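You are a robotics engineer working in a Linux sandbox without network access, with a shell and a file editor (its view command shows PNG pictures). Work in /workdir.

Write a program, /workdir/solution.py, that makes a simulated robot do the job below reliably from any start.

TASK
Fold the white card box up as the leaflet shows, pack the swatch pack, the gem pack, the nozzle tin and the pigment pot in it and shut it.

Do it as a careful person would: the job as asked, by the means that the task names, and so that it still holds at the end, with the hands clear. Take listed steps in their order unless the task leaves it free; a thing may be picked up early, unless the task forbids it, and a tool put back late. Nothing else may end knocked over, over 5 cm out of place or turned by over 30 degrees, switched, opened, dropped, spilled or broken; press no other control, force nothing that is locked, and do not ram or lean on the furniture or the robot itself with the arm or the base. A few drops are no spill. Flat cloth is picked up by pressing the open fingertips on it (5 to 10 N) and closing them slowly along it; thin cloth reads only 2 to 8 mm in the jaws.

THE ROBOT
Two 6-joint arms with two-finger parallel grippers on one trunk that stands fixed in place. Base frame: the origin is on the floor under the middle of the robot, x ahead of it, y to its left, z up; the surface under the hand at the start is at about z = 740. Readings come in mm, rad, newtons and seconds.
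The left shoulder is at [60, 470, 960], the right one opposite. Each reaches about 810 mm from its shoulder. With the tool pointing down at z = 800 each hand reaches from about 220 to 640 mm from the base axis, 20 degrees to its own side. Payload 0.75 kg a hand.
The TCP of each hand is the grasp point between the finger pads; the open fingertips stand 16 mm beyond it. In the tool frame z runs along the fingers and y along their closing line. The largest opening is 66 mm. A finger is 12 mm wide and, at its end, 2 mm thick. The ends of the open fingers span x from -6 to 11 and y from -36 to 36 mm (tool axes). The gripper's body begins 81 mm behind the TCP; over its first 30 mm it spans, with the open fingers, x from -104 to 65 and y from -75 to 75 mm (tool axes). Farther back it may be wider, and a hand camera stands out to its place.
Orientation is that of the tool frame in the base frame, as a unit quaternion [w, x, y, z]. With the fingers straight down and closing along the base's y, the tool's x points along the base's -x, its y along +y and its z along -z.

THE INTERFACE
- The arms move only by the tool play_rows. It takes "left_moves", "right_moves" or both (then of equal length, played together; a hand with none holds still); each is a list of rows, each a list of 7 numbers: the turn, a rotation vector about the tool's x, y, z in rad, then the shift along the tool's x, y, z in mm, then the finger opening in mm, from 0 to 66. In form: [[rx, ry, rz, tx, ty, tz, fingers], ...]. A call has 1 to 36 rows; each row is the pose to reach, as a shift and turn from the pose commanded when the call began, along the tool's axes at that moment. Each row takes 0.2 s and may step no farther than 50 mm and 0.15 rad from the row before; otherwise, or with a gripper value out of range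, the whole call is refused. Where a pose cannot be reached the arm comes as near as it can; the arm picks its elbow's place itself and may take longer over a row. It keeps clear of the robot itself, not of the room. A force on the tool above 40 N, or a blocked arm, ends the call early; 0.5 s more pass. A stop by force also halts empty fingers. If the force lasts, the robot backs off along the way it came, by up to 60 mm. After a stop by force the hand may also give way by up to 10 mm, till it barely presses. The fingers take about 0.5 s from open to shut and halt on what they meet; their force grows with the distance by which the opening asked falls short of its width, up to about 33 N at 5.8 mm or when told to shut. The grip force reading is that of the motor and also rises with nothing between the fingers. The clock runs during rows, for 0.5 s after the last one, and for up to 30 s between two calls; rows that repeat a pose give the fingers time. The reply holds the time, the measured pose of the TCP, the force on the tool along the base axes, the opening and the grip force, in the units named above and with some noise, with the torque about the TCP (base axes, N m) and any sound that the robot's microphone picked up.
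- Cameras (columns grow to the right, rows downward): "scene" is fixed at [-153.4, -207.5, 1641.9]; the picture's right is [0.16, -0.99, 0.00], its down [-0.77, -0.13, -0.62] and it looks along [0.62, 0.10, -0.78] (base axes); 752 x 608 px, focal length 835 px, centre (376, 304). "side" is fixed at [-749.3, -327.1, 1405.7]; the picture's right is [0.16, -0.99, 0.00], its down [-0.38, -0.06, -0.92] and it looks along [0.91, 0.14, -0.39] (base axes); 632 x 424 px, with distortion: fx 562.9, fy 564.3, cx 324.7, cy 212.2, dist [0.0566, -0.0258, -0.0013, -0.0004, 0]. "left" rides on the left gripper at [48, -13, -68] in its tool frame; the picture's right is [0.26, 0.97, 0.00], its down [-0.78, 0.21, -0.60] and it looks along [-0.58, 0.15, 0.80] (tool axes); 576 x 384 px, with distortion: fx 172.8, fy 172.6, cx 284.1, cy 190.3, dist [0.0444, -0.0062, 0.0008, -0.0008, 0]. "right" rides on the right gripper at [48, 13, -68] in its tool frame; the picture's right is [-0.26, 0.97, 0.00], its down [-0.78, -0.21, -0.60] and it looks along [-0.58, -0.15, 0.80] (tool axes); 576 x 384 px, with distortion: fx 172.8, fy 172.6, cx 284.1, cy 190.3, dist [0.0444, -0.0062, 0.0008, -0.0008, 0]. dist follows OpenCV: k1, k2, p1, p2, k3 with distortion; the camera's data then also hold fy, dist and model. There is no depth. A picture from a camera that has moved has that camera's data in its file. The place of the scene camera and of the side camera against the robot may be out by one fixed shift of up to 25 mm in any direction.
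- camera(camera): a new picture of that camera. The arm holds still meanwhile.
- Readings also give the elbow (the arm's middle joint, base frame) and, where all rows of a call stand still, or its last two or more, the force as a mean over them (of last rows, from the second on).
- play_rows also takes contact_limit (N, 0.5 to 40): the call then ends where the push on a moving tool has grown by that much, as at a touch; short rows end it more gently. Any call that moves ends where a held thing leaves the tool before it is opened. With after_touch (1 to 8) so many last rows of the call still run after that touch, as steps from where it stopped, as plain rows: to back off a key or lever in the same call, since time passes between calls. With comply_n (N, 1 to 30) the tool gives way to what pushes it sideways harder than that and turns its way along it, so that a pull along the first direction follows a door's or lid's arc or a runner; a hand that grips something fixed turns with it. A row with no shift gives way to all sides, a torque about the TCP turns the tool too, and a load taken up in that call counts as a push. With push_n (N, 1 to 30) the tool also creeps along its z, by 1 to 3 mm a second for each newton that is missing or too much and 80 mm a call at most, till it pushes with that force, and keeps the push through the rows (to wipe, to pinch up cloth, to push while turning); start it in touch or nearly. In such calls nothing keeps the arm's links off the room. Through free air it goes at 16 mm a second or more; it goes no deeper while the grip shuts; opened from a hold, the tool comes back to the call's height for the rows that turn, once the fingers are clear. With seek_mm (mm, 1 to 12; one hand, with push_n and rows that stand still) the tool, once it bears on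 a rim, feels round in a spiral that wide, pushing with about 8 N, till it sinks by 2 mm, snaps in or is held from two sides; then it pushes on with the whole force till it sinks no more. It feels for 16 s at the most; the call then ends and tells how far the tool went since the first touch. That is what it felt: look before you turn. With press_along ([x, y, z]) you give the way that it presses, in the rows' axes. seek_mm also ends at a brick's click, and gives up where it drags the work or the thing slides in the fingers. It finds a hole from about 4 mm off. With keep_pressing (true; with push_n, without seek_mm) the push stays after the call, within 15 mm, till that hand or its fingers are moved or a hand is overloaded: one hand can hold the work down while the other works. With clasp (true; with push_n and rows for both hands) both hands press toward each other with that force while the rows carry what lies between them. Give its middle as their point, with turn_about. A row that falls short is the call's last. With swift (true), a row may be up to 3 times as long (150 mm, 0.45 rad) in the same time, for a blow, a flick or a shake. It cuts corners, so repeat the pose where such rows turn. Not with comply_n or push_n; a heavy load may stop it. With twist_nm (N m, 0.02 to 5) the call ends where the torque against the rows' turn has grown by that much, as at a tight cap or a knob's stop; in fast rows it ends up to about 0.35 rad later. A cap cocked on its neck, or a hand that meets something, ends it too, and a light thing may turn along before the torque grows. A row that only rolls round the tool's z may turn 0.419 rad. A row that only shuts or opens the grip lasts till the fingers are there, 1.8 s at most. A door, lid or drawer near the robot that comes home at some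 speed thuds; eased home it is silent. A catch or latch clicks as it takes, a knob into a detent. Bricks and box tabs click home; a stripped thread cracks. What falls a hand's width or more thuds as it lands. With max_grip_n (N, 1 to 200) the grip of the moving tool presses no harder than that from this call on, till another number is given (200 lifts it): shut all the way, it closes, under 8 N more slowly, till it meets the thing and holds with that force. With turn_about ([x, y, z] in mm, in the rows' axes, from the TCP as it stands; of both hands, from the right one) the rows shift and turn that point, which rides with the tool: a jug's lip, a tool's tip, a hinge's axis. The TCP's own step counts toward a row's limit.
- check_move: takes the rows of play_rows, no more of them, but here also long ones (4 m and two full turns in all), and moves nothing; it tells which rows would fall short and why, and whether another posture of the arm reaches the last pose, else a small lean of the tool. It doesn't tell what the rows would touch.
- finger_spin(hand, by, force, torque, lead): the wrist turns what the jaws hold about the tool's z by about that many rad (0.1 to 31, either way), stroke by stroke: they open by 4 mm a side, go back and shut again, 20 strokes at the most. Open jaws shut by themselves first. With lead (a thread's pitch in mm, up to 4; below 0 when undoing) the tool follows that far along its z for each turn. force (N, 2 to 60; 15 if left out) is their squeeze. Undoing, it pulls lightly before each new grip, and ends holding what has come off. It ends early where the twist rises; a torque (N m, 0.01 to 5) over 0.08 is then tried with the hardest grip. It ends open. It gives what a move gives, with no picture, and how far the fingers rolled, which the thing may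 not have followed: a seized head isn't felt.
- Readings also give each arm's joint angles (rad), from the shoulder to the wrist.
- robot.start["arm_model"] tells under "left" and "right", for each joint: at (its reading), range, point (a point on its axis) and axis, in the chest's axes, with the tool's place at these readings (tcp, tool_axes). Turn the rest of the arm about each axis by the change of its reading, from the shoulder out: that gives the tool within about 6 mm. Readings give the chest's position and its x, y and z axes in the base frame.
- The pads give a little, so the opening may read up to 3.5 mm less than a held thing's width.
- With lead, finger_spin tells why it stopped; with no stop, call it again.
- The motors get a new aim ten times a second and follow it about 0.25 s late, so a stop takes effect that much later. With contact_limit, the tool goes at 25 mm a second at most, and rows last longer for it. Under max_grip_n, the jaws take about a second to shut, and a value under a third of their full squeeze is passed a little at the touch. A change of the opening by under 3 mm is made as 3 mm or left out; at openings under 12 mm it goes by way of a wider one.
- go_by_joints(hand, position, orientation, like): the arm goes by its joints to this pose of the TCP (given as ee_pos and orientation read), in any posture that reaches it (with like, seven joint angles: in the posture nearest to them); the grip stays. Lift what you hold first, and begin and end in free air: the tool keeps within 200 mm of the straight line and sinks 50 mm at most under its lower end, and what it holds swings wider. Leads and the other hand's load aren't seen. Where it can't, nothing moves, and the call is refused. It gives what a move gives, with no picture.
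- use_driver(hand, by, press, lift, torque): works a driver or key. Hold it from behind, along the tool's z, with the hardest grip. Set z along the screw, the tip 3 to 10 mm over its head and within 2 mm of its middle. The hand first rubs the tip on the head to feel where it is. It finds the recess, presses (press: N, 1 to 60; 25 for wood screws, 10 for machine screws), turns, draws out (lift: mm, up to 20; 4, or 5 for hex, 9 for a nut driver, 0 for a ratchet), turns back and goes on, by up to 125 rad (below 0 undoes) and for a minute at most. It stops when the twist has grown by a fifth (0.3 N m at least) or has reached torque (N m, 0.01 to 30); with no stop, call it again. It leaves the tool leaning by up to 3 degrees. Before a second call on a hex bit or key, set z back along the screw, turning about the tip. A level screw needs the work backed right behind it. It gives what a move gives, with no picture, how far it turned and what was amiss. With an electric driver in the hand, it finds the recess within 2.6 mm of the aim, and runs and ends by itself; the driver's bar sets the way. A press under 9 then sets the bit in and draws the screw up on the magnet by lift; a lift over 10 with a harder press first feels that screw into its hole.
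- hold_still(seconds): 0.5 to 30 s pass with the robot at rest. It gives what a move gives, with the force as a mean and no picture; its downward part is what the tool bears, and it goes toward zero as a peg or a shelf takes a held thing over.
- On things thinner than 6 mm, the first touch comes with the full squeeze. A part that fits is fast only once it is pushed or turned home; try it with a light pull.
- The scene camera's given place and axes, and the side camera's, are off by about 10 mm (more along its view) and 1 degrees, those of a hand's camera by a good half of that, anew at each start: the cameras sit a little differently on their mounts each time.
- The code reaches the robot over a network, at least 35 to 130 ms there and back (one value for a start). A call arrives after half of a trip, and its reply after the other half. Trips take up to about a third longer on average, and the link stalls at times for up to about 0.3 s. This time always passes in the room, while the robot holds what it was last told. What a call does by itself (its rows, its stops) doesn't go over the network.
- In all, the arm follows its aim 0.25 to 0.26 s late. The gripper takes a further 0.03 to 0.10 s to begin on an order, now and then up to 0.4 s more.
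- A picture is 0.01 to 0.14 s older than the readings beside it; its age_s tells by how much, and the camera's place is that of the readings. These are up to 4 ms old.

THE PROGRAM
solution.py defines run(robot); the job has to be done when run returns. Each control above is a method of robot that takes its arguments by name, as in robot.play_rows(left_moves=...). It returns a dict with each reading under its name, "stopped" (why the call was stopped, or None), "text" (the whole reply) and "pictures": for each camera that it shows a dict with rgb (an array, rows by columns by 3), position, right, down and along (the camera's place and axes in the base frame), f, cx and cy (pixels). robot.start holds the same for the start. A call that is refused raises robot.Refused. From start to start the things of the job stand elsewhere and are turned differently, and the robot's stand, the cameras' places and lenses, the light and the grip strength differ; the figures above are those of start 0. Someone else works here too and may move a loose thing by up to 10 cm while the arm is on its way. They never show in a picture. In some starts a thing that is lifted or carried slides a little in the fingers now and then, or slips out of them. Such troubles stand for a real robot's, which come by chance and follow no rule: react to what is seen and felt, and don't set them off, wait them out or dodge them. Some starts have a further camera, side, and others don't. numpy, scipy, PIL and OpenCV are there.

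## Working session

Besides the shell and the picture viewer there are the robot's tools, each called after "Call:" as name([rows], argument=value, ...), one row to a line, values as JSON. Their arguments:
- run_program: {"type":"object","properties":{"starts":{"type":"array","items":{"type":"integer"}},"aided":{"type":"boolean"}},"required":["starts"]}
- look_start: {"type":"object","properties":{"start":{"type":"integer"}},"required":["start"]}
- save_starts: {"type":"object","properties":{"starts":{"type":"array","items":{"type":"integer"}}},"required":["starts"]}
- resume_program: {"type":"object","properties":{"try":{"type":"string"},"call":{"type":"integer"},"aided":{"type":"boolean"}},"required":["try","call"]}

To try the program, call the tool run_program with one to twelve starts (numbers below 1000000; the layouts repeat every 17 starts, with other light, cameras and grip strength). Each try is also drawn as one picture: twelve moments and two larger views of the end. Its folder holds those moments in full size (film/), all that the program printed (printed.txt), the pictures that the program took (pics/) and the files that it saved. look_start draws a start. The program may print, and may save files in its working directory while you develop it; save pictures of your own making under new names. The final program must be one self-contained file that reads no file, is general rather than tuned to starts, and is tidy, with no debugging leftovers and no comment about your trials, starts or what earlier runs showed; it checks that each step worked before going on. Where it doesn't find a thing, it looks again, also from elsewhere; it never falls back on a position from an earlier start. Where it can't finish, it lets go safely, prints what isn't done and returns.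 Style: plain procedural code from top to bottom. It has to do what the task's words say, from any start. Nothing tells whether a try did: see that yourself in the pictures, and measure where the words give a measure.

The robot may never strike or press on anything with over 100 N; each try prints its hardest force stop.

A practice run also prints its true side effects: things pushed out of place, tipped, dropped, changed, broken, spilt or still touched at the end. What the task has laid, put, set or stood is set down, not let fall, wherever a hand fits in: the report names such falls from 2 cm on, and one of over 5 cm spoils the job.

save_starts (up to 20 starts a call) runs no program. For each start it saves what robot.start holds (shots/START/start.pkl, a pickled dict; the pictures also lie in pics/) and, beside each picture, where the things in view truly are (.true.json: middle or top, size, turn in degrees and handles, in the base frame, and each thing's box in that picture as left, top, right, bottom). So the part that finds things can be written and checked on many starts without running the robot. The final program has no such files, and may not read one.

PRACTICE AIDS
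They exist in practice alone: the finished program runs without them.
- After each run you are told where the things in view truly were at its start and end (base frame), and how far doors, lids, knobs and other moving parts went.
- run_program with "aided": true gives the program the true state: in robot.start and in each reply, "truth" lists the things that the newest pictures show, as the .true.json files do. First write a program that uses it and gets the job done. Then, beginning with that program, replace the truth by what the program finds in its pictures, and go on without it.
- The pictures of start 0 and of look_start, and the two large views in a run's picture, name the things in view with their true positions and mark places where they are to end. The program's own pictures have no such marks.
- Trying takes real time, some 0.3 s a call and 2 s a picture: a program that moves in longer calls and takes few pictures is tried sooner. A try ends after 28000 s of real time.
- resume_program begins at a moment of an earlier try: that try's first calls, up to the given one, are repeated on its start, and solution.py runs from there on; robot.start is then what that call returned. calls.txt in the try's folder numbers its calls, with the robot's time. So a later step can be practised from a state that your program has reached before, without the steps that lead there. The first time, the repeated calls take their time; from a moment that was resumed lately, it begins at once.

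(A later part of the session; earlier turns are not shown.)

```bash
cd /workdir && ls && wc -l src/*.py viz/*.py
```

```text
__pycache__
mk.sh
pics
runs
shots
solution.py
src
start0
viz
   59 src/box.py
  161 src/ctl.py
   62 src/dev.py
   38 src/exp1.py
   44 src/exp2.py
   30 src/exp3.py
   19 src/exp4.py
   17 src/exp5.py
   20 src/exp6.py
   13 src/exp7.py
    8 src/exp8.py
   19 src/expc.py
  144 src/kin.py
  196 src/plan.py
  382 src/task.py
  186 src/vis.py
   19 viz/an1.py
   50 viz/bundle.py
   37 viz/cal.py
   33 viz/cal2.py
   23 viz/carve.py
   28 viz/common.py
    9 viz/data.py
   19 viz/fake.py
   28 viz/feas.py
   73 viz/fing.py
   64 viz/flat.py
   12 viz/lg.py
   18 viz/mont.py
   19 viz/servo.py
   13 viz/show.py
    9 viz/st.py
   20 viz/t.py
   33 viz/top.py
 1905 total
```

```bash
cd /workdir && cat src/kin.py src/ctl.py
```

```text
import re
import cv2
import numpy as np
from types import SimpleNamespace
from scipy.ndimage import map_coordinates
from scipy.spatial.transform import Rotation as Rot

# ---------------------------------------------------------------- geometry and arm model

SIDE = {'left': -1.0, 'right': 1.0}
OTHER = {'left': 'right', 'right': 'left'}
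Q_LO = np.array([-3.054, -1.815, 0.035, -3.054, -1.832, -3.054])
Q_HI = np.array([3.054, 1.221, 3.106, 3.054, 2.199, 3.054])
UPPER, BEND, FORE, HAND = 305.75, 0.1974, 299.85, 199.7
TIP = np.array([3.6, 0.0, 16.0])
UP = np.array([0.0, 0.0, 1.0])


def rx(a):
    c, s = np.cos(a), np.sin(a)
    return np.array([[1, 0, 0], [0, c, -s], [0, s, c]])


def ry(a):
    c, s = np.cos(a), np.sin(a)
    return np.array([[c, 0, s], [0, 1, 0], [-s, 0, c]])


def rz(a):
    c, s = np.cos(a), np.sin(a)
    return np.array([[c, -s, 0], [s, c, 0], [0, 0, 1]])


def unit(v):
    v = np.asarray(v, float)
    return v / (np.linalg.norm(v, axis=-1, keepdims=True) + 1e-12)


def pose(R, p):
    T = np.eye(4)
    T[:3, :3], T[:3, 3] = R, p
    return T


def shift(p):
    return pose(np.eye(3), p)


def inv(T):
    return pose(T[:3, :3].T, -T[:3, :3].T @ T[:3, 3])


def turn(v):
    return cv2.Rodrigues(np.array(v, float))[0]


def turn_of(R):
    return Rot.from_matrix(R).as_rotvec()


def dpose(x):
    return pose(turn(x[:3]), x[3:])


def dlog(T):
    return np.r_[turn_of(T[:3, :3]), T[:3, 3]]


def apply(T, p):
    return np.asarray(p, float) @ T[:3, :3].T + T[:3, 3]


def shoulder(h):
    return np.array([60.0, -470.0 * SIDE[h], 960.0])


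def links(h, q):
    """Frames of the turret, the forearm and the tool, and the places of elbow and wrist."""
    s = SIDE[h]
    A = rz(s * q[0])
    F = A @ ry(q[1] + q[2])
    R = F @ rz(s * q[3]) @ ry(q[4]) @ rz(s * q[5])
    elbow = shoulder(h) + UPPER * (A @ ry(q[1] + BEND))[:, 2]
    return A, F, R, elbow, elbow + FORE * F[:, 2]


def fk(h, q):
    _, _, R, _, wrist = links(h, q)
    return pose(R, wrist + HAND * R[:, 2])


def ik(h, T, near=None):
    """Joint angles for a tool pose (wrist bent downward unless near says otherwise), or None."""
    s = SIDE[h]
    w = T[:3, 3] - HAND * T[:3, 2] - shoulder(h)
    c = (w @ w - UPPER ** 2 - FORE ** 2) / (2 * UPPER * FORE)
    if abs(c) > 1:
        return None
    e = np.arccos(c)
    a = np.arctan2(np.hypot(w[0], w[1]), w[2]) - np.arctan2(FORE * np.sin(e), UPPER + FORE * c)
    q = np.array([s * np.arctan2(w[1], w[0]), a - BEND, e + BEND])
    M = (rz(s * q[0]) @ ry(q[1] + q[2])).T @ T[:3, :3]
    both = [np.r_[q, s * np.arctan2(k * M[1, 2], k * M[0, 2]), k * np.arccos(np.clip(M[2, 2], -1, 1)),
                  s * np.arctan2(k * M[2, 1], -k * M[2, 0])] for k in (1, -1)]
    return both[0] if near is None else min(both, key=lambda t: np.abs(t - near).sum())


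def jac(h, q):
    """Shift (rows 0-2) and turn (rows 3-5) of the tool for each joint."""
    s = SIDE[h]
    A, F, R, elbow, wrist = links(h, q)
    axes = np.array([s * UP, A[:, 1], A[:, 1], s * F[:, 2], (F @ rz(s * q[3]))[:, 1], s * R[:, 2]])
    at = np.array([shoulder(h), shoulder(h), elbow, wrist, wrist, wrist])
    return np.r_[np.cross(axes, wrist + HAND * R[:, 2] - at).T, axes.T]


def gravity(h, q):
    """Torque of the arm's own weight about each joint, in N m."""
    _, F, R, elbow, wrist = links(h, q)
    axes = jac(h, q)[3:].T
    loads = [(0.8, 0.3 * shoulder(h) + 0.7 * elbow), (0.75, 0.4 * elbow + 0.6 * wrist), (0.8, wrist + R @ [-8, 0, 85])]
    joints = zip(axes, [shoulder(h), shoulder(h), elbow, wrist, wrist, wrist], [0, 0, 1, 2, 2, 2])
    return np.array([sum(9.81e-3 * m * ((c - o)[0] * a[1] - (c - o)[1] * a[0]) for m, c in loads[k:]) for a, o, k in joints])


def read_pose(r, h):
    w, x, y, z = r[h + '_orientation']
    return pose(Rot.from_quat([x, y, z, w]).as_matrix(), r[h + '_ee_pos'])


def read_q(r, h):
    """Joint angles of a reading, sharpened by the finer reading of the tool's place."""
    q = np.delete(np.array(r[h + '_joint angles'], float), 2)
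    J = jac(h, q)[:3]
    return q + J.T @ np.linalg.solve(J @ J.T + 1e4 * np.eye(3), np.array(r[h + '_ee_pos']) - fk(h, q)[:3, 3])


def hand_pose(point, along, xhint, local=TIP):
    """The tool pose that points along a direction and has its own point `local` at `point`."""
    z = unit(along)
    x = unit(np.asarray(xhint, float) - z * (z @ xhint))
    R = np.array([x, np.cross(z, x), z]).T
    return pose(R, np.asarray(point, float) - R @ local)


# ---------------------------------------------------------------- moving the arms

SAG = np.array([0, 3.5, 1.4, 17.0, 25.0, 0]) * 1e-3
BAND = np.array([3.5, 2.0, 4.0, 3.0, 3.5, 3.5]) * 1e-3
BAND_LOAD = np.array([0, 2.4, 1.3, 0, 0, 0]) * 1e-3
SHORT_OF = np.array([0.3, 0.0, 0.1, 0.4, 0.2, 0.5])
GIVE = np.array([4.0, 4.5, 2.5, 15.0, 10.0, 0]) * 1e-6
S = SimpleNamespace()


class Trouble(Exception):
    """A step that did not work."""


def begin(robot):
    S.robot, S.reading, S.carrying = robot, robot.start, False
    S.arm = {h: SimpleNamespace(q=read_q(robot.start, h), cmd=read_pose(robot.start, h), aim=read_q(robot.start, h),
                                way=np.zeros(6), bias=np.zeros(6), off=np.zeros(6), push=np.zeros(3), grip=66.0, mount=MOUNT[h], adrift=True) for h in SIDE}


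def note(r):
    S.reading = r
    for h, a in S.arm.items():
        a.q = read_q(r, h)
    return r


def where(h):
    """The true pose of a tool."""
    return fk(h, S.arm[h].q + S.arm[h].off)


def aimed(h):
    """The true pose that a tool was last sent to."""
    return fk(h, S.arm[h].aim + S.arm[h].off)


def joints_for(h, T, near=None):
    a = S.arm[h]
    q = ik(h, T, (a.aim if near is None else near) + a.off)
    if q is None or (q - a.off < Q_LO).any() or (q - a.off > Q_HI).any():
        raise Trouble('the %s hand cannot reach %s' % (h, np.round(T[:3, 3])))
    return q - a.off


def order(h, q, way):
    """The joint command that brings the soft, sticky arm to q when it comes from the given way."""
    g = gravity(h, q)
    return q - SAG * g + (BAND + BAND_LOAD * np.abs(g)) * way - S.arm[h].bias + GIVE * (jac(h, q)[:3].T @ S.arm[h].push)


def anchor(h, q):
    """Go to q by joints, which makes the commanded pose known exactly."""
    a = S.arm[h]
    T = fk(h, order(h, q, np.zeros(6)))
    x, y, z, w = Rot.from_matrix(T[:3, :3]).as_quat()
    note(S.robot.go_by_joints(hand=h, position=T[:3, 3].tolist(), orientation=[w, x, y, z], like=np.insert(q, 2, 0).tolist()))
    a.cmd, a.aim, a.way, a.adrift = T, q, np.zeros(6), False


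def play(paths, grips=None, ramp=1, **options):
    """Play joint paths {hand: [q, ...]} together, with openings {hand: mm or [mm, ...]}."""
    plans = {}
    for h, path in paths.items():
        a = S.arm[h]
        grip = (grips or {}).get(h, a.grip)
        grip = list(grip) if np.ndim(grip) else [grip] * len(path)
        qs, plan = [a.aim] + list(path), []
        for i in range(1, len(qs)):
            ahead = qs[min(i + 1, len(qs) - 1)]
            a.way = np.clip(a.way + (qs[i] + ahead - 2 * qs[i - 1]) / 0.002, -1, 1)
            plan.append((fk(h, np.clip(order(h, qs[i], a.way), Q_LO, Q_HI)), float(grip[i - 1])))
        plans[h], a.aim, a.grip = plan, qs[-1], grip[-1]
    count = max(len(p) for p in plans.values())
    steps = [{h: p[min(i, len(p) - 1)] for h, p in plans.items()} for i in range(count)]
    while steps:
        steps = short_rows(steps, ramp)
        part, steps, ramp = steps[:36], steps[36:], 1
        rows = {h + '_moves': [dlog(inv(S.arm[h].cmd) @ s[h][0]).tolist() + [s[h][1]] for s in part] for h in part[0]}
        r = note(S.robot.play_rows(**rows, **options))
        fault = r['stopped'] or next((k + ' ' + r[k] for k in r if 'out of reach' in k), None)
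        for h in part[0]:
            S.arm[h].cmd = part[-1][h][0]
        if r['stopped']:
            kept = {h: (a.cmd, a.grip) for h, a in S.arm.items()}
            for h, a in S.arm.items():
                a.cmd, a.adrift = fk(h, a.q), True
            if 'held thing' in fault and not S.carrying:
                steps = [{**kept, **s} for s in part[int(re.search(r'row (\d+)', fault + ' row 36')[1]) - 1:] + steps] or [kept]
                continue
        if fault:
            for h in part[0]:
                S.arm[h].aim, S.arm[h].push, S.arm[h].adrift = S.arm[h].q, np.zeros(3), True
            raise Trouble(fault)


def short_rows(steps, ramp):
    """Cut steps {hand: (pose, opening)} into rows that the robot takes, the first into `ramp` at least."""
    rows, last = [], {h: a.cmd for h, a in S.arm.items()}
    for step in steps:
        moves = {h: dlog(inv(last[h]) @ T) for h, (T, _) in step.items()}
        n = int(max(max(np.linalg.norm(d[:3]) / 0.14, np.linalg.norm(d[3:]) / 47) for d in moves.values())) + (1 if rows else ramp)
        rows += [{h: (last[h] @ dpose(d * (k + 1) / n), step[h][1]) for h, d in moves.items()} for k in range(n)]
        last = {h: T for h, (T, _) in step.items()}
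    return rows


def move(h, poses, step=20.0, widths=None, **options):
    """Take the fingertips straight from pose to pose, `step` mm a row, with an opening for each pose."""
    poses = [poses] if np.ndim(poses) == 2 else poses
    path, grips, q, A, before = [], [], S.arm[h].aim, aimed(h), S.arm[h].grip
    for T, width in zip(poses, np.broadcast_to(before if widths is None else widths, len(poses))):
        a, b, w = apply(A, TIP), apply(T, TIP), turn_of(A[:3, :3].T @ T[:3, :3])
        n = int(max(np.linalg.norm(b - a) / step, np.linalg.norm(w) / min(0.12, step / 60))) + 1
        for f in np.arange(1, n + 1) / n:
            R = A[:3, :3] @ turn(w * f)
            q = joints_for(h, pose(R, a + (b - a) * f - R @ TIP), q)
            path.append(q)
            grips.append(before + (width - before) * f)
        A, before = T, width
    play({h: path}, {h: grips}, **options)


def set_grip(h, width, force=200):
    play({h: [S.arm[h].aim]}, {h: width}, max_grip_n=force)


def lean(h, force):
    """Make a hand that is in touch push with about this force (base frame, N), without sliding."""
    S.arm[h].push = np.asarray(force, float)
    play({h: [S.arm[h].aim]})


def settle(h, tol=1.2, tries=4):
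    """In free air: ease the sticking joints on till the fingertips are where they were sent."""
    a = S.arm[h]
    for _ in range(tries):
        miss, J = apply(where(h), TIP) - apply(aimed(h), TIP), jac(h, a.aim)[:3]
        if np.hypot(miss[0], miss[1]) < tol and abs(miss[2]) < 3:
            return
        step, share = np.zeros(6), np.array([0.4, 0, 0, 1, 1, 0])
        step[1] = -miss[2] / J[2, 1] * (abs(miss[2]) >= 3)
        step -= share * (np.linalg.pinv(J[:2] * share, 0.05) @ (miss + J @ step)[:2])
        way = np.where(np.abs(step) > 0.001, np.sign(step), a.way)
        a.bias = a.bias - step + SHORT_OF * BAND * (way - a.way)
        a.way = way
        play({h: [a.aim]}, ramp=2)


def swing(goals, grips=None):
    """Move by joints to {hand: q}, or through {hand: [q, ...]}."""
    paths = {}
    for h, stops in goals.items():
        S.arm[h].bias = np.zeros(6)
        stops, paths[h] = [S.arm[h].aim] + list(np.atleast_2d(stops)), []
        for p, q in zip(stops, stops[1:]):
            v = jac(h, (p + q) / 2) @ (q - p)
            n = int(max(np.linalg.norm(v[:3]) / 36, np.linalg.norm(v[3:]) / 0.125, np.abs(q - p).max() / 0.15)) + 1
            paths[h] += [p + (q - p) * (i + 1) / n for i in range(n)]
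    play(paths, grips)
```

```bash
cd /workdir && cat src/vis.py src/box.py
```

```text
# ---------------------------------------------------------------- pictures

MOUNT = {'left': dpose([-0.5445, -0.4184, 1.2635, 47.6, -12.7, -67.75]), 'right': dpose([-0.4484, -0.5823, 1.7581, 47.6, 12.7, -67.75])}
MOUNT_SD = np.array([0.008, 0.008, 0.008, 4.0, 4.0, 8.0])
FINGER_EDGES = np.array([[15.94, 15.58, -19.42], [8.54, 0.27, 16.44], [-1.37, -0.1, 15.52], [-18.88, 4.57, -34.95]])
OUTLINE = [[(186.2, 0), (186.2, 29.5), (189.2, 31), (189.2, 61), (186.3, 63), (185.9, 80.7), (131, 83.6)],
           [(131.9, 89), (131.9, 127.5), (112, 137.4), (73.2, 137.3), (73.2, 139.3), (-73.2, 139.3), (-73.2, 137.3), (-112, 137.5),
            (-131.9, 127.5), (-131.9, 89)],
           [(-134.9, 83), (-136.8, 91.3), (-144.5, 102.4), (-160.3, 114.5), (-184, 127), (-247.2, 127.1), (-264.6, 83.2), (-271, 82.5),
            (-272, 77.2), (-316.2, 65.6), (-316.2, 0)]]
OUTLINE = [1.005 * np.array(part) for part in OUTLINE]
CARD = 3.0


def project(pic, C, X):
    c = (np.asarray(X, float) - C[:3, 3]) @ C[:3, :3]
    z = np.maximum(c[..., 2], 1e-3)
    x, y = c[..., 0] / z, c[..., 1] / z
    if pic.get('dist') is not None:
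        k1, k2, p1, p2, k3 = pic['dist']
        r2 = np.minimum(x * x + y * y, 6)
        g = 1 + r2 * (k1 + r2 * (k2 + r2 * k3))
        x, y = x * g + 2 * p1 * x * y + p2 * (r2 + 2 * x * x), y * g + p1 * (r2 + 2 * y * y) + 2 * p2 * x * y
    return np.stack([pic['f'] * x + pic['cx'], pic.get('fy', pic['f']) * y + pic['cy']], -1)


def given_pose(pic):
    u, _, v = np.linalg.svd(np.array([pic['right'], pic['down'], pic['along']]).T)
    return pose(u @ v, pic['position'])


def take(cam):
    """A picture with its blue, warmth and brightness planes and the arms' state."""
    pic = dict(S.robot.camera(camera=cam)['pictures'][cam])
    return prepare(pic, cam)


def prepare(pic, cam):
    a = cv2.GaussianBlur(pic['rgb'].astype(np.float32), (0, 0), 0.6)
    pic.update(cam=cam, blue=a[..., 2], warm=(a[..., 0] - a[..., 2]) / (a.sum(2) + 15), light=a.max(2),
               q={h: S.arm[h].q for h in SIDE}, width={h: S.reading[h + '_grip_width'] for h in SIDE})
    return pic


def camera_pose(pic):
    h = pic['cam']
    return fk(h, pic['q'][h] + S.arm[h].off) @ S.arm[h].mount


def profiles(plane, x, n, reach):
    s = np.arange(-reach - 4, reach + 4.01, 0.5)
    X = x[:, None] + s[None, :, None] * n[:, None]
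    return map_coordinates(plane, [X[..., 1] - 0.5, X[..., 0] - 0.5], order=1, cval=np.nan)


def best_step(step, allowed, reach):
    """For each profile, the offset of the strongest allowed step (to a fraction of a pixel) and its size."""
    step = np.nan_to_num(step)
    s = np.arange(-reach, reach + 0.01, 0.5)
    score = np.where(allowed, step, 0) * np.exp(-0.5 * (s / reach) ** 2)
    k, i = np.clip(score.argmax(1), 1, len(s) - 2), np.arange(len(step))
    a, b, c = step[i, k - 1], step[i, k], step[i, k + 1]
    return s[k] + 0.5 * np.clip(0.5 * (a - c) / (a - 2 * b + c - 1e-6), -1, 1), score[i, k]


def solve(miss, x, x0, sd, scale, rounds=3):
    """Robust least squares of the misses with a prior; gives x, its information and the misses."""
    W = np.diag(np.asarray(sd, float) ** -2.0) if np.ndim(sd) == 1 else sd
    for _ in range(rounds):
        r = miss(x)
        J = np.stack([(miss(x + d) - r) / 1e-4 for d in 1e-4 * np.eye(len(x))], 1)
        w = 1 / (1 + (r / scale) ** 2) / (2 * scale) ** 2
        H = J.T @ (J * w[:, None]) + W
        x = x - np.linalg.solve(H, J.T @ (w * r) + W @ (x - x0))
    return x, H, miss(x)


def finger_points(width):
    P, T = [], []
    parts = [np.linspace(0, 0.95, 14), np.linspace(0.3, 0.7, 3), np.linspace(0.05, 1, 16)][:1 if width < 25 else 3]
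    for s in (1, -1):
        for a, b, fractions in zip(FINGER_EDGES, FINGER_EDGES[1:], parts):
            P += [(a + (b - a) * f + [0, width / 2, 0]) * [1, s, 1] for f in fractions]
            T += [unit(b - a) * [s, 1, s]] * len(fractions)
    return np.array(P), np.array(T)


def fit_mount(h, pics):
    """Where a hand's camera truly sits, from the outline of the hand's own fingers."""
    x = np.zeros(6)
    for reach in (35, 25, 15, 8, 4, 2):
        found = []
        for pic in pics:
            P, T = finger_points(pic['width'][h])
            at = project(pic, MOUNT[h] @ dpose(x), P)
            n = unit(project(pic, MOUNT[h] @ dpose(x), P + 0.3 * T) - at)[:, ::-1] * [-1, 1]
            v = profiles(pic['light'], at, n, reach)
            off, size = best_step(v[:, 10:-6] - v[:, 6:-10], (v[:, :-16] < 85) & (v[:, 16:] > 1.8 * v[:, :-16] + 15), reach)
            ok = size > 8
            found.append((pic, P[ok], (at + off[:, None] * n)[ok], n[ok]))
        x, H, r = solve(lambda y: np.concatenate([((project(p, MOUNT[h] @ dpose(y), P) - e) * n).sum(1) for p, P, e, n in found]),
                        x, np.zeros(6), MOUNT_SD, max(reach / 5, 0.4))
    if (np.abs(r) < 0.6).sum() < 20 * len(pics):
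        raise Trouble('the %s camera does not show its fingers' % h)
    return x, H


def outline_points(step=4.0):
    P, T = [], []
    for part in OUTLINE:
        for a, b in zip(part, part[1:]):
            length = np.linalg.norm(b - a)
            for s in np.arange(2.5, length - 2, step) if length > 8 else []:
                p, t = a + (b - a) * s / length, (b - a) / length
                P += [[p[0], p[1], CARD], [p[0], -p[1], CARD]]
                T += [[t[0], t[1], 0], [-t[0], t[1], 0]]
    return np.array(P), np.array(T)


def card_edges(pic, at, n, reach):
    """Steps from white card to bare wood along the normals n."""
    b, c, v = [profiles(pic[k], at, n, reach) for k in ('blue', 'warm', 'light')]
    step = b[:, 6:-10] - b[:, 10:-6]
    allowed = (c[:, :-16] < c[:, 16:] - 0.05) & (c[:, :-16] < 0.13) & (v[:, 16:] > 0.45 * v[:, :-16]) & (v[:, :-16] > 60)
    off, size = best_step(step, allowed & (step > 0.12 * (b[:, 6:-10] + 20)), reach)
    return at + off[:, None] * n, size > 0


def fit_flat(pic, C0, reaches=(30, 20, 12, 8, 5, 3, 2)):
    """The camera's pose in the frame of the flat blank, its information and the count of edge points that agree."""
    P, T = outline_points()
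    x = np.zeros(6)
    for reach in reaches:
        C = C0 @ dpose(x)
        at = project(pic, C, P)
        n = unit(project(pic, C, P + 0.5 * T) - at)[:, ::-1] * [-1, 1]
        e, ok = card_edges(pic, at, n, reach)
        ok &= (P - C[:3, 3]) @ C[:3, 2] > 15
        x, H, r = solve(lambda y: ((project(pic, C0 @ dpose(y), P[ok]) - e[ok]) * n[ok]).sum(1),
                        x, np.zeros(6), [0.08] * 3 + [25] * 3, max(reach / 6, 0.4))
    return C0 @ dpose(x), H, int((np.abs(r) < 0.8).sum())


def see_flat(pic, B):
    """fit_flat from several first guesses."""
    C0 = inv(B) @ camera_pose(pic)
    best = None
    for w in ([0, 0], [0.07, 0], [-0.07, 0], [0, 0.07], [0, -0.07]):
        fit = fit_flat(pic, C0 @ dpose(w + [0, 0, 0, 0]))
        if best is not None and fit[2] > 70 and np.linalg.norm(fit[0][:3, 3] - best[0][:3, 3]) < 1.5:
            return best
        if best is None or fit[2] > best[2]:
            best = fit
    return best


def box_pose(x):
    return pose(rz(x[2]), [x[0], x[1], x[3]])


def calibrate():
    """Joint offsets, camera mounts and the blank's poses that explain all views of the flat blank."""
    count = len(S.places)
    x0 = np.concatenate([np.r_[np.zeros(6), S.mounts[h][0]] for h in SIDE] + [[740.0]] + [p[:3] for p in S.places])
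    x = np.concatenate([np.r_[S.arm[h].off, dlog(inv(MOUNT[h]) @ S.arm[h].mount)] for h in SIDE] + [[S.places[0][3]]] + [p[:3] for p in S.places])
    W = np.diag(np.concatenate([[0.015, 0.006, 0.006, 0.05, 0.05, 0.06] + [1.0] * 6] * 2 + [[1.0]] + [[200.0, 200.0, 1.0]] * count) ** -2.0)
    for k, h in enumerate(SIDE):
        W[12 * k + 6:12 * k + 12, 12 * k + 6:12 * k + 12] = np.linalg.inv(np.linalg.inv(S.mounts[h][1]) + np.diag([0.002] * 3 + [0.3] * 3) ** 2)
    whiten = [np.linalg.inv(np.linalg.cholesky(0.3 * np.linalg.inv(v.H) + np.diag([0.002] * 3 + [0.5] * 3) ** 2)) for v in S.views]

    def miss(y):
        out = []
        for v, L in zip(S.views, whiten):
            k, j = 12 * list(SIDE).index(v.hand), 25 + 3 * v.place
            C = inv(box_pose(np.r_[y[j:j + 3], y[24]])) @ fk(v.hand, v.q + y[k:k + 6]) @ MOUNT[v.hand] @ dpose(y[k + 6:k + 12])
            out.append(L @ dlog(inv(v.C) @ C))
        return np.concatenate(out) / 4
    for scale in (4.0, 1.0, 0.5):
        x, _, r = solve(miss, x, x0, W * (0.125 / scale) ** 2, scale, 2)
    for k, h in enumerate(SIDE):
        S.arm[h].off, S.arm[h].mount = x[12 * k:12 * k + 6], MOUNT[h] @ dpose(x[12 * k + 6:12 * k + 12])
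    S.places = [np.r_[x[25 + 3 * j:28 + 3 * j], x[24]] for j in range(count)]
    S.B = box_pose(S.places[-1])
    return np.sqrt((4 * r.reshape(-1, 6)) ** 2).mean(1)


# ---------------------------------------------------------------- the box

def make_panels():
    """Each panel: its parent, its crease's frame in the flat blank (x outward, z up) and its outline about that crease."""
    def whole(half):
        return half + [(u, -v) for u, v in half[::-1]]
    flat = [('base', None, 0, 0, 0, whole([(-76.6, 86.5), (76.6, 86.5)])),
            ('front wall', 'base', 76.6, 0, 0, whole([(76.6, 86.5), (129.5, 86.5)])),
            ('wall top', 'front wall', 129.5, 0, 0, whole([(129.5, 84), (136.3, 84)])),
            ('inner wall', 'wall top', 136.3, 0, 0, whole([(136.3, 83.8), (186.9, 81.1), (187.1, 63.3), (190.1, 61.3), (190.1, 31.2), (187.1, 29.6)])),
            ('back wall', 'base', -76.6, 0, 180, whole([(-76.6, 86.5), (-129.8, 86.5)])),
            ('lid', 'back wall', -129.8, 0, 180, whole([(-129.8, 82.5), (-272.5, 82.5)])),
            ('lid flap', 'lid', -272.5, 0, 180, whole([(-272.5, 77.6), (-317.8, 65.9)]))]
    ear = [(73.2, 89.5), (132.5, 89.5), (132.5, 128.1), (112.6, 138.1), (73.2, 138.1)]
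    wing = [(-135.5, 82), (-137.5, 91.8), (-145.2, 102.9), (-161.1, 115.1), (-184.9, 127.6), (-248.4, 127.7), (-266.4, 82)]
    for side, s in (('right', 1), ('left', -1)):
        flat += [(side + ' side', 'base', 0, 86.5 * s, 90 * s, [(u, v * s) for u, v in [(-73.2, 86.5), (73.2, 86.5), (73.2, 140), (-73.2, 140)]]),
                 (side + ' front ear', side + ' side', 73.2, 113.5 * s, 0, [(u, v * s) for u, v in ear]),
                 (side + ' back ear', side + ' side', -73.2, 113.5 * s, 180, [(-u, v * s) for u, v in ear]),
                 (side + ' lid wing', 'lid', -216, 82 * s, 90 * s, [(u, v * s) for u, v in wing])]
    panels = {}
    for name, parent, u, v, heading, outline in flat:
        F = pose(rz(np.radians(heading)), [u, v, CARD / 2])
        rim = apply(inv(F), [(a, b, CARD / 2) for a, b in outline])
        if (rim[:, 0] * np.roll(rim[:, 1], -1) - rim[:, 1] * np.roll(rim[:, 0], -1)).sum() < 0:
            rim = rim[::-1]
        dots = [a + (b - a) * f for a, b in zip(rim, np.roll(rim, -1, 0)) for f in np.arange(0, 1, 1 / np.ceil(np.linalg.norm(b - a) / 11))]
        dots += [(r, w, 0) for r in np.arange(rim[:, 0].min() + 18, rim[:, 0].max() - 8, 18) for w in np.arange(-81, 82, 18)
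                 if cv2.pointPolygonTest(rim[:, :2].astype(np.float32), (float(r), float(w)), True) > 5]
        panels[name] = SimpleNamespace(parent=parent, flat=F, rim=rim, dots=np.array(dots), length=rim[:, 0].max())
    return panels


PANELS = make_panels()


def frames(B, angles):
    """The frame of every panel for a pose of the base and the creases' angles in degrees."""
    out = {'base': B @ PANELS['base'].flat}
    for name, p in list(PANELS.items())[1:]:
        out[name] = out[p.parent] @ inv(PANELS[p.parent].flat) @ p.flat @ pitch(angles[name])
    return out


def pitch(degrees):
    """The turn that lifts a panel about its crease."""
    return pose(ry(-np.radians(degrees)), [0, 0, 0])


def crease_frame(name):
    return frames(S.B, {**S.ang, name: 0})[name]


def raised_dots(changes=None, without=()):
    """Points on the parts of the box that stand off the table."""
    F = frames(S.B, {**S.ang, **(changes or {})})
    dots = np.concatenate([apply(F[n], p.dots) for n, p in PANELS.items() if n not in without])
    return dots[dots[:, 2] > S.B[2, 3] + 7]
```

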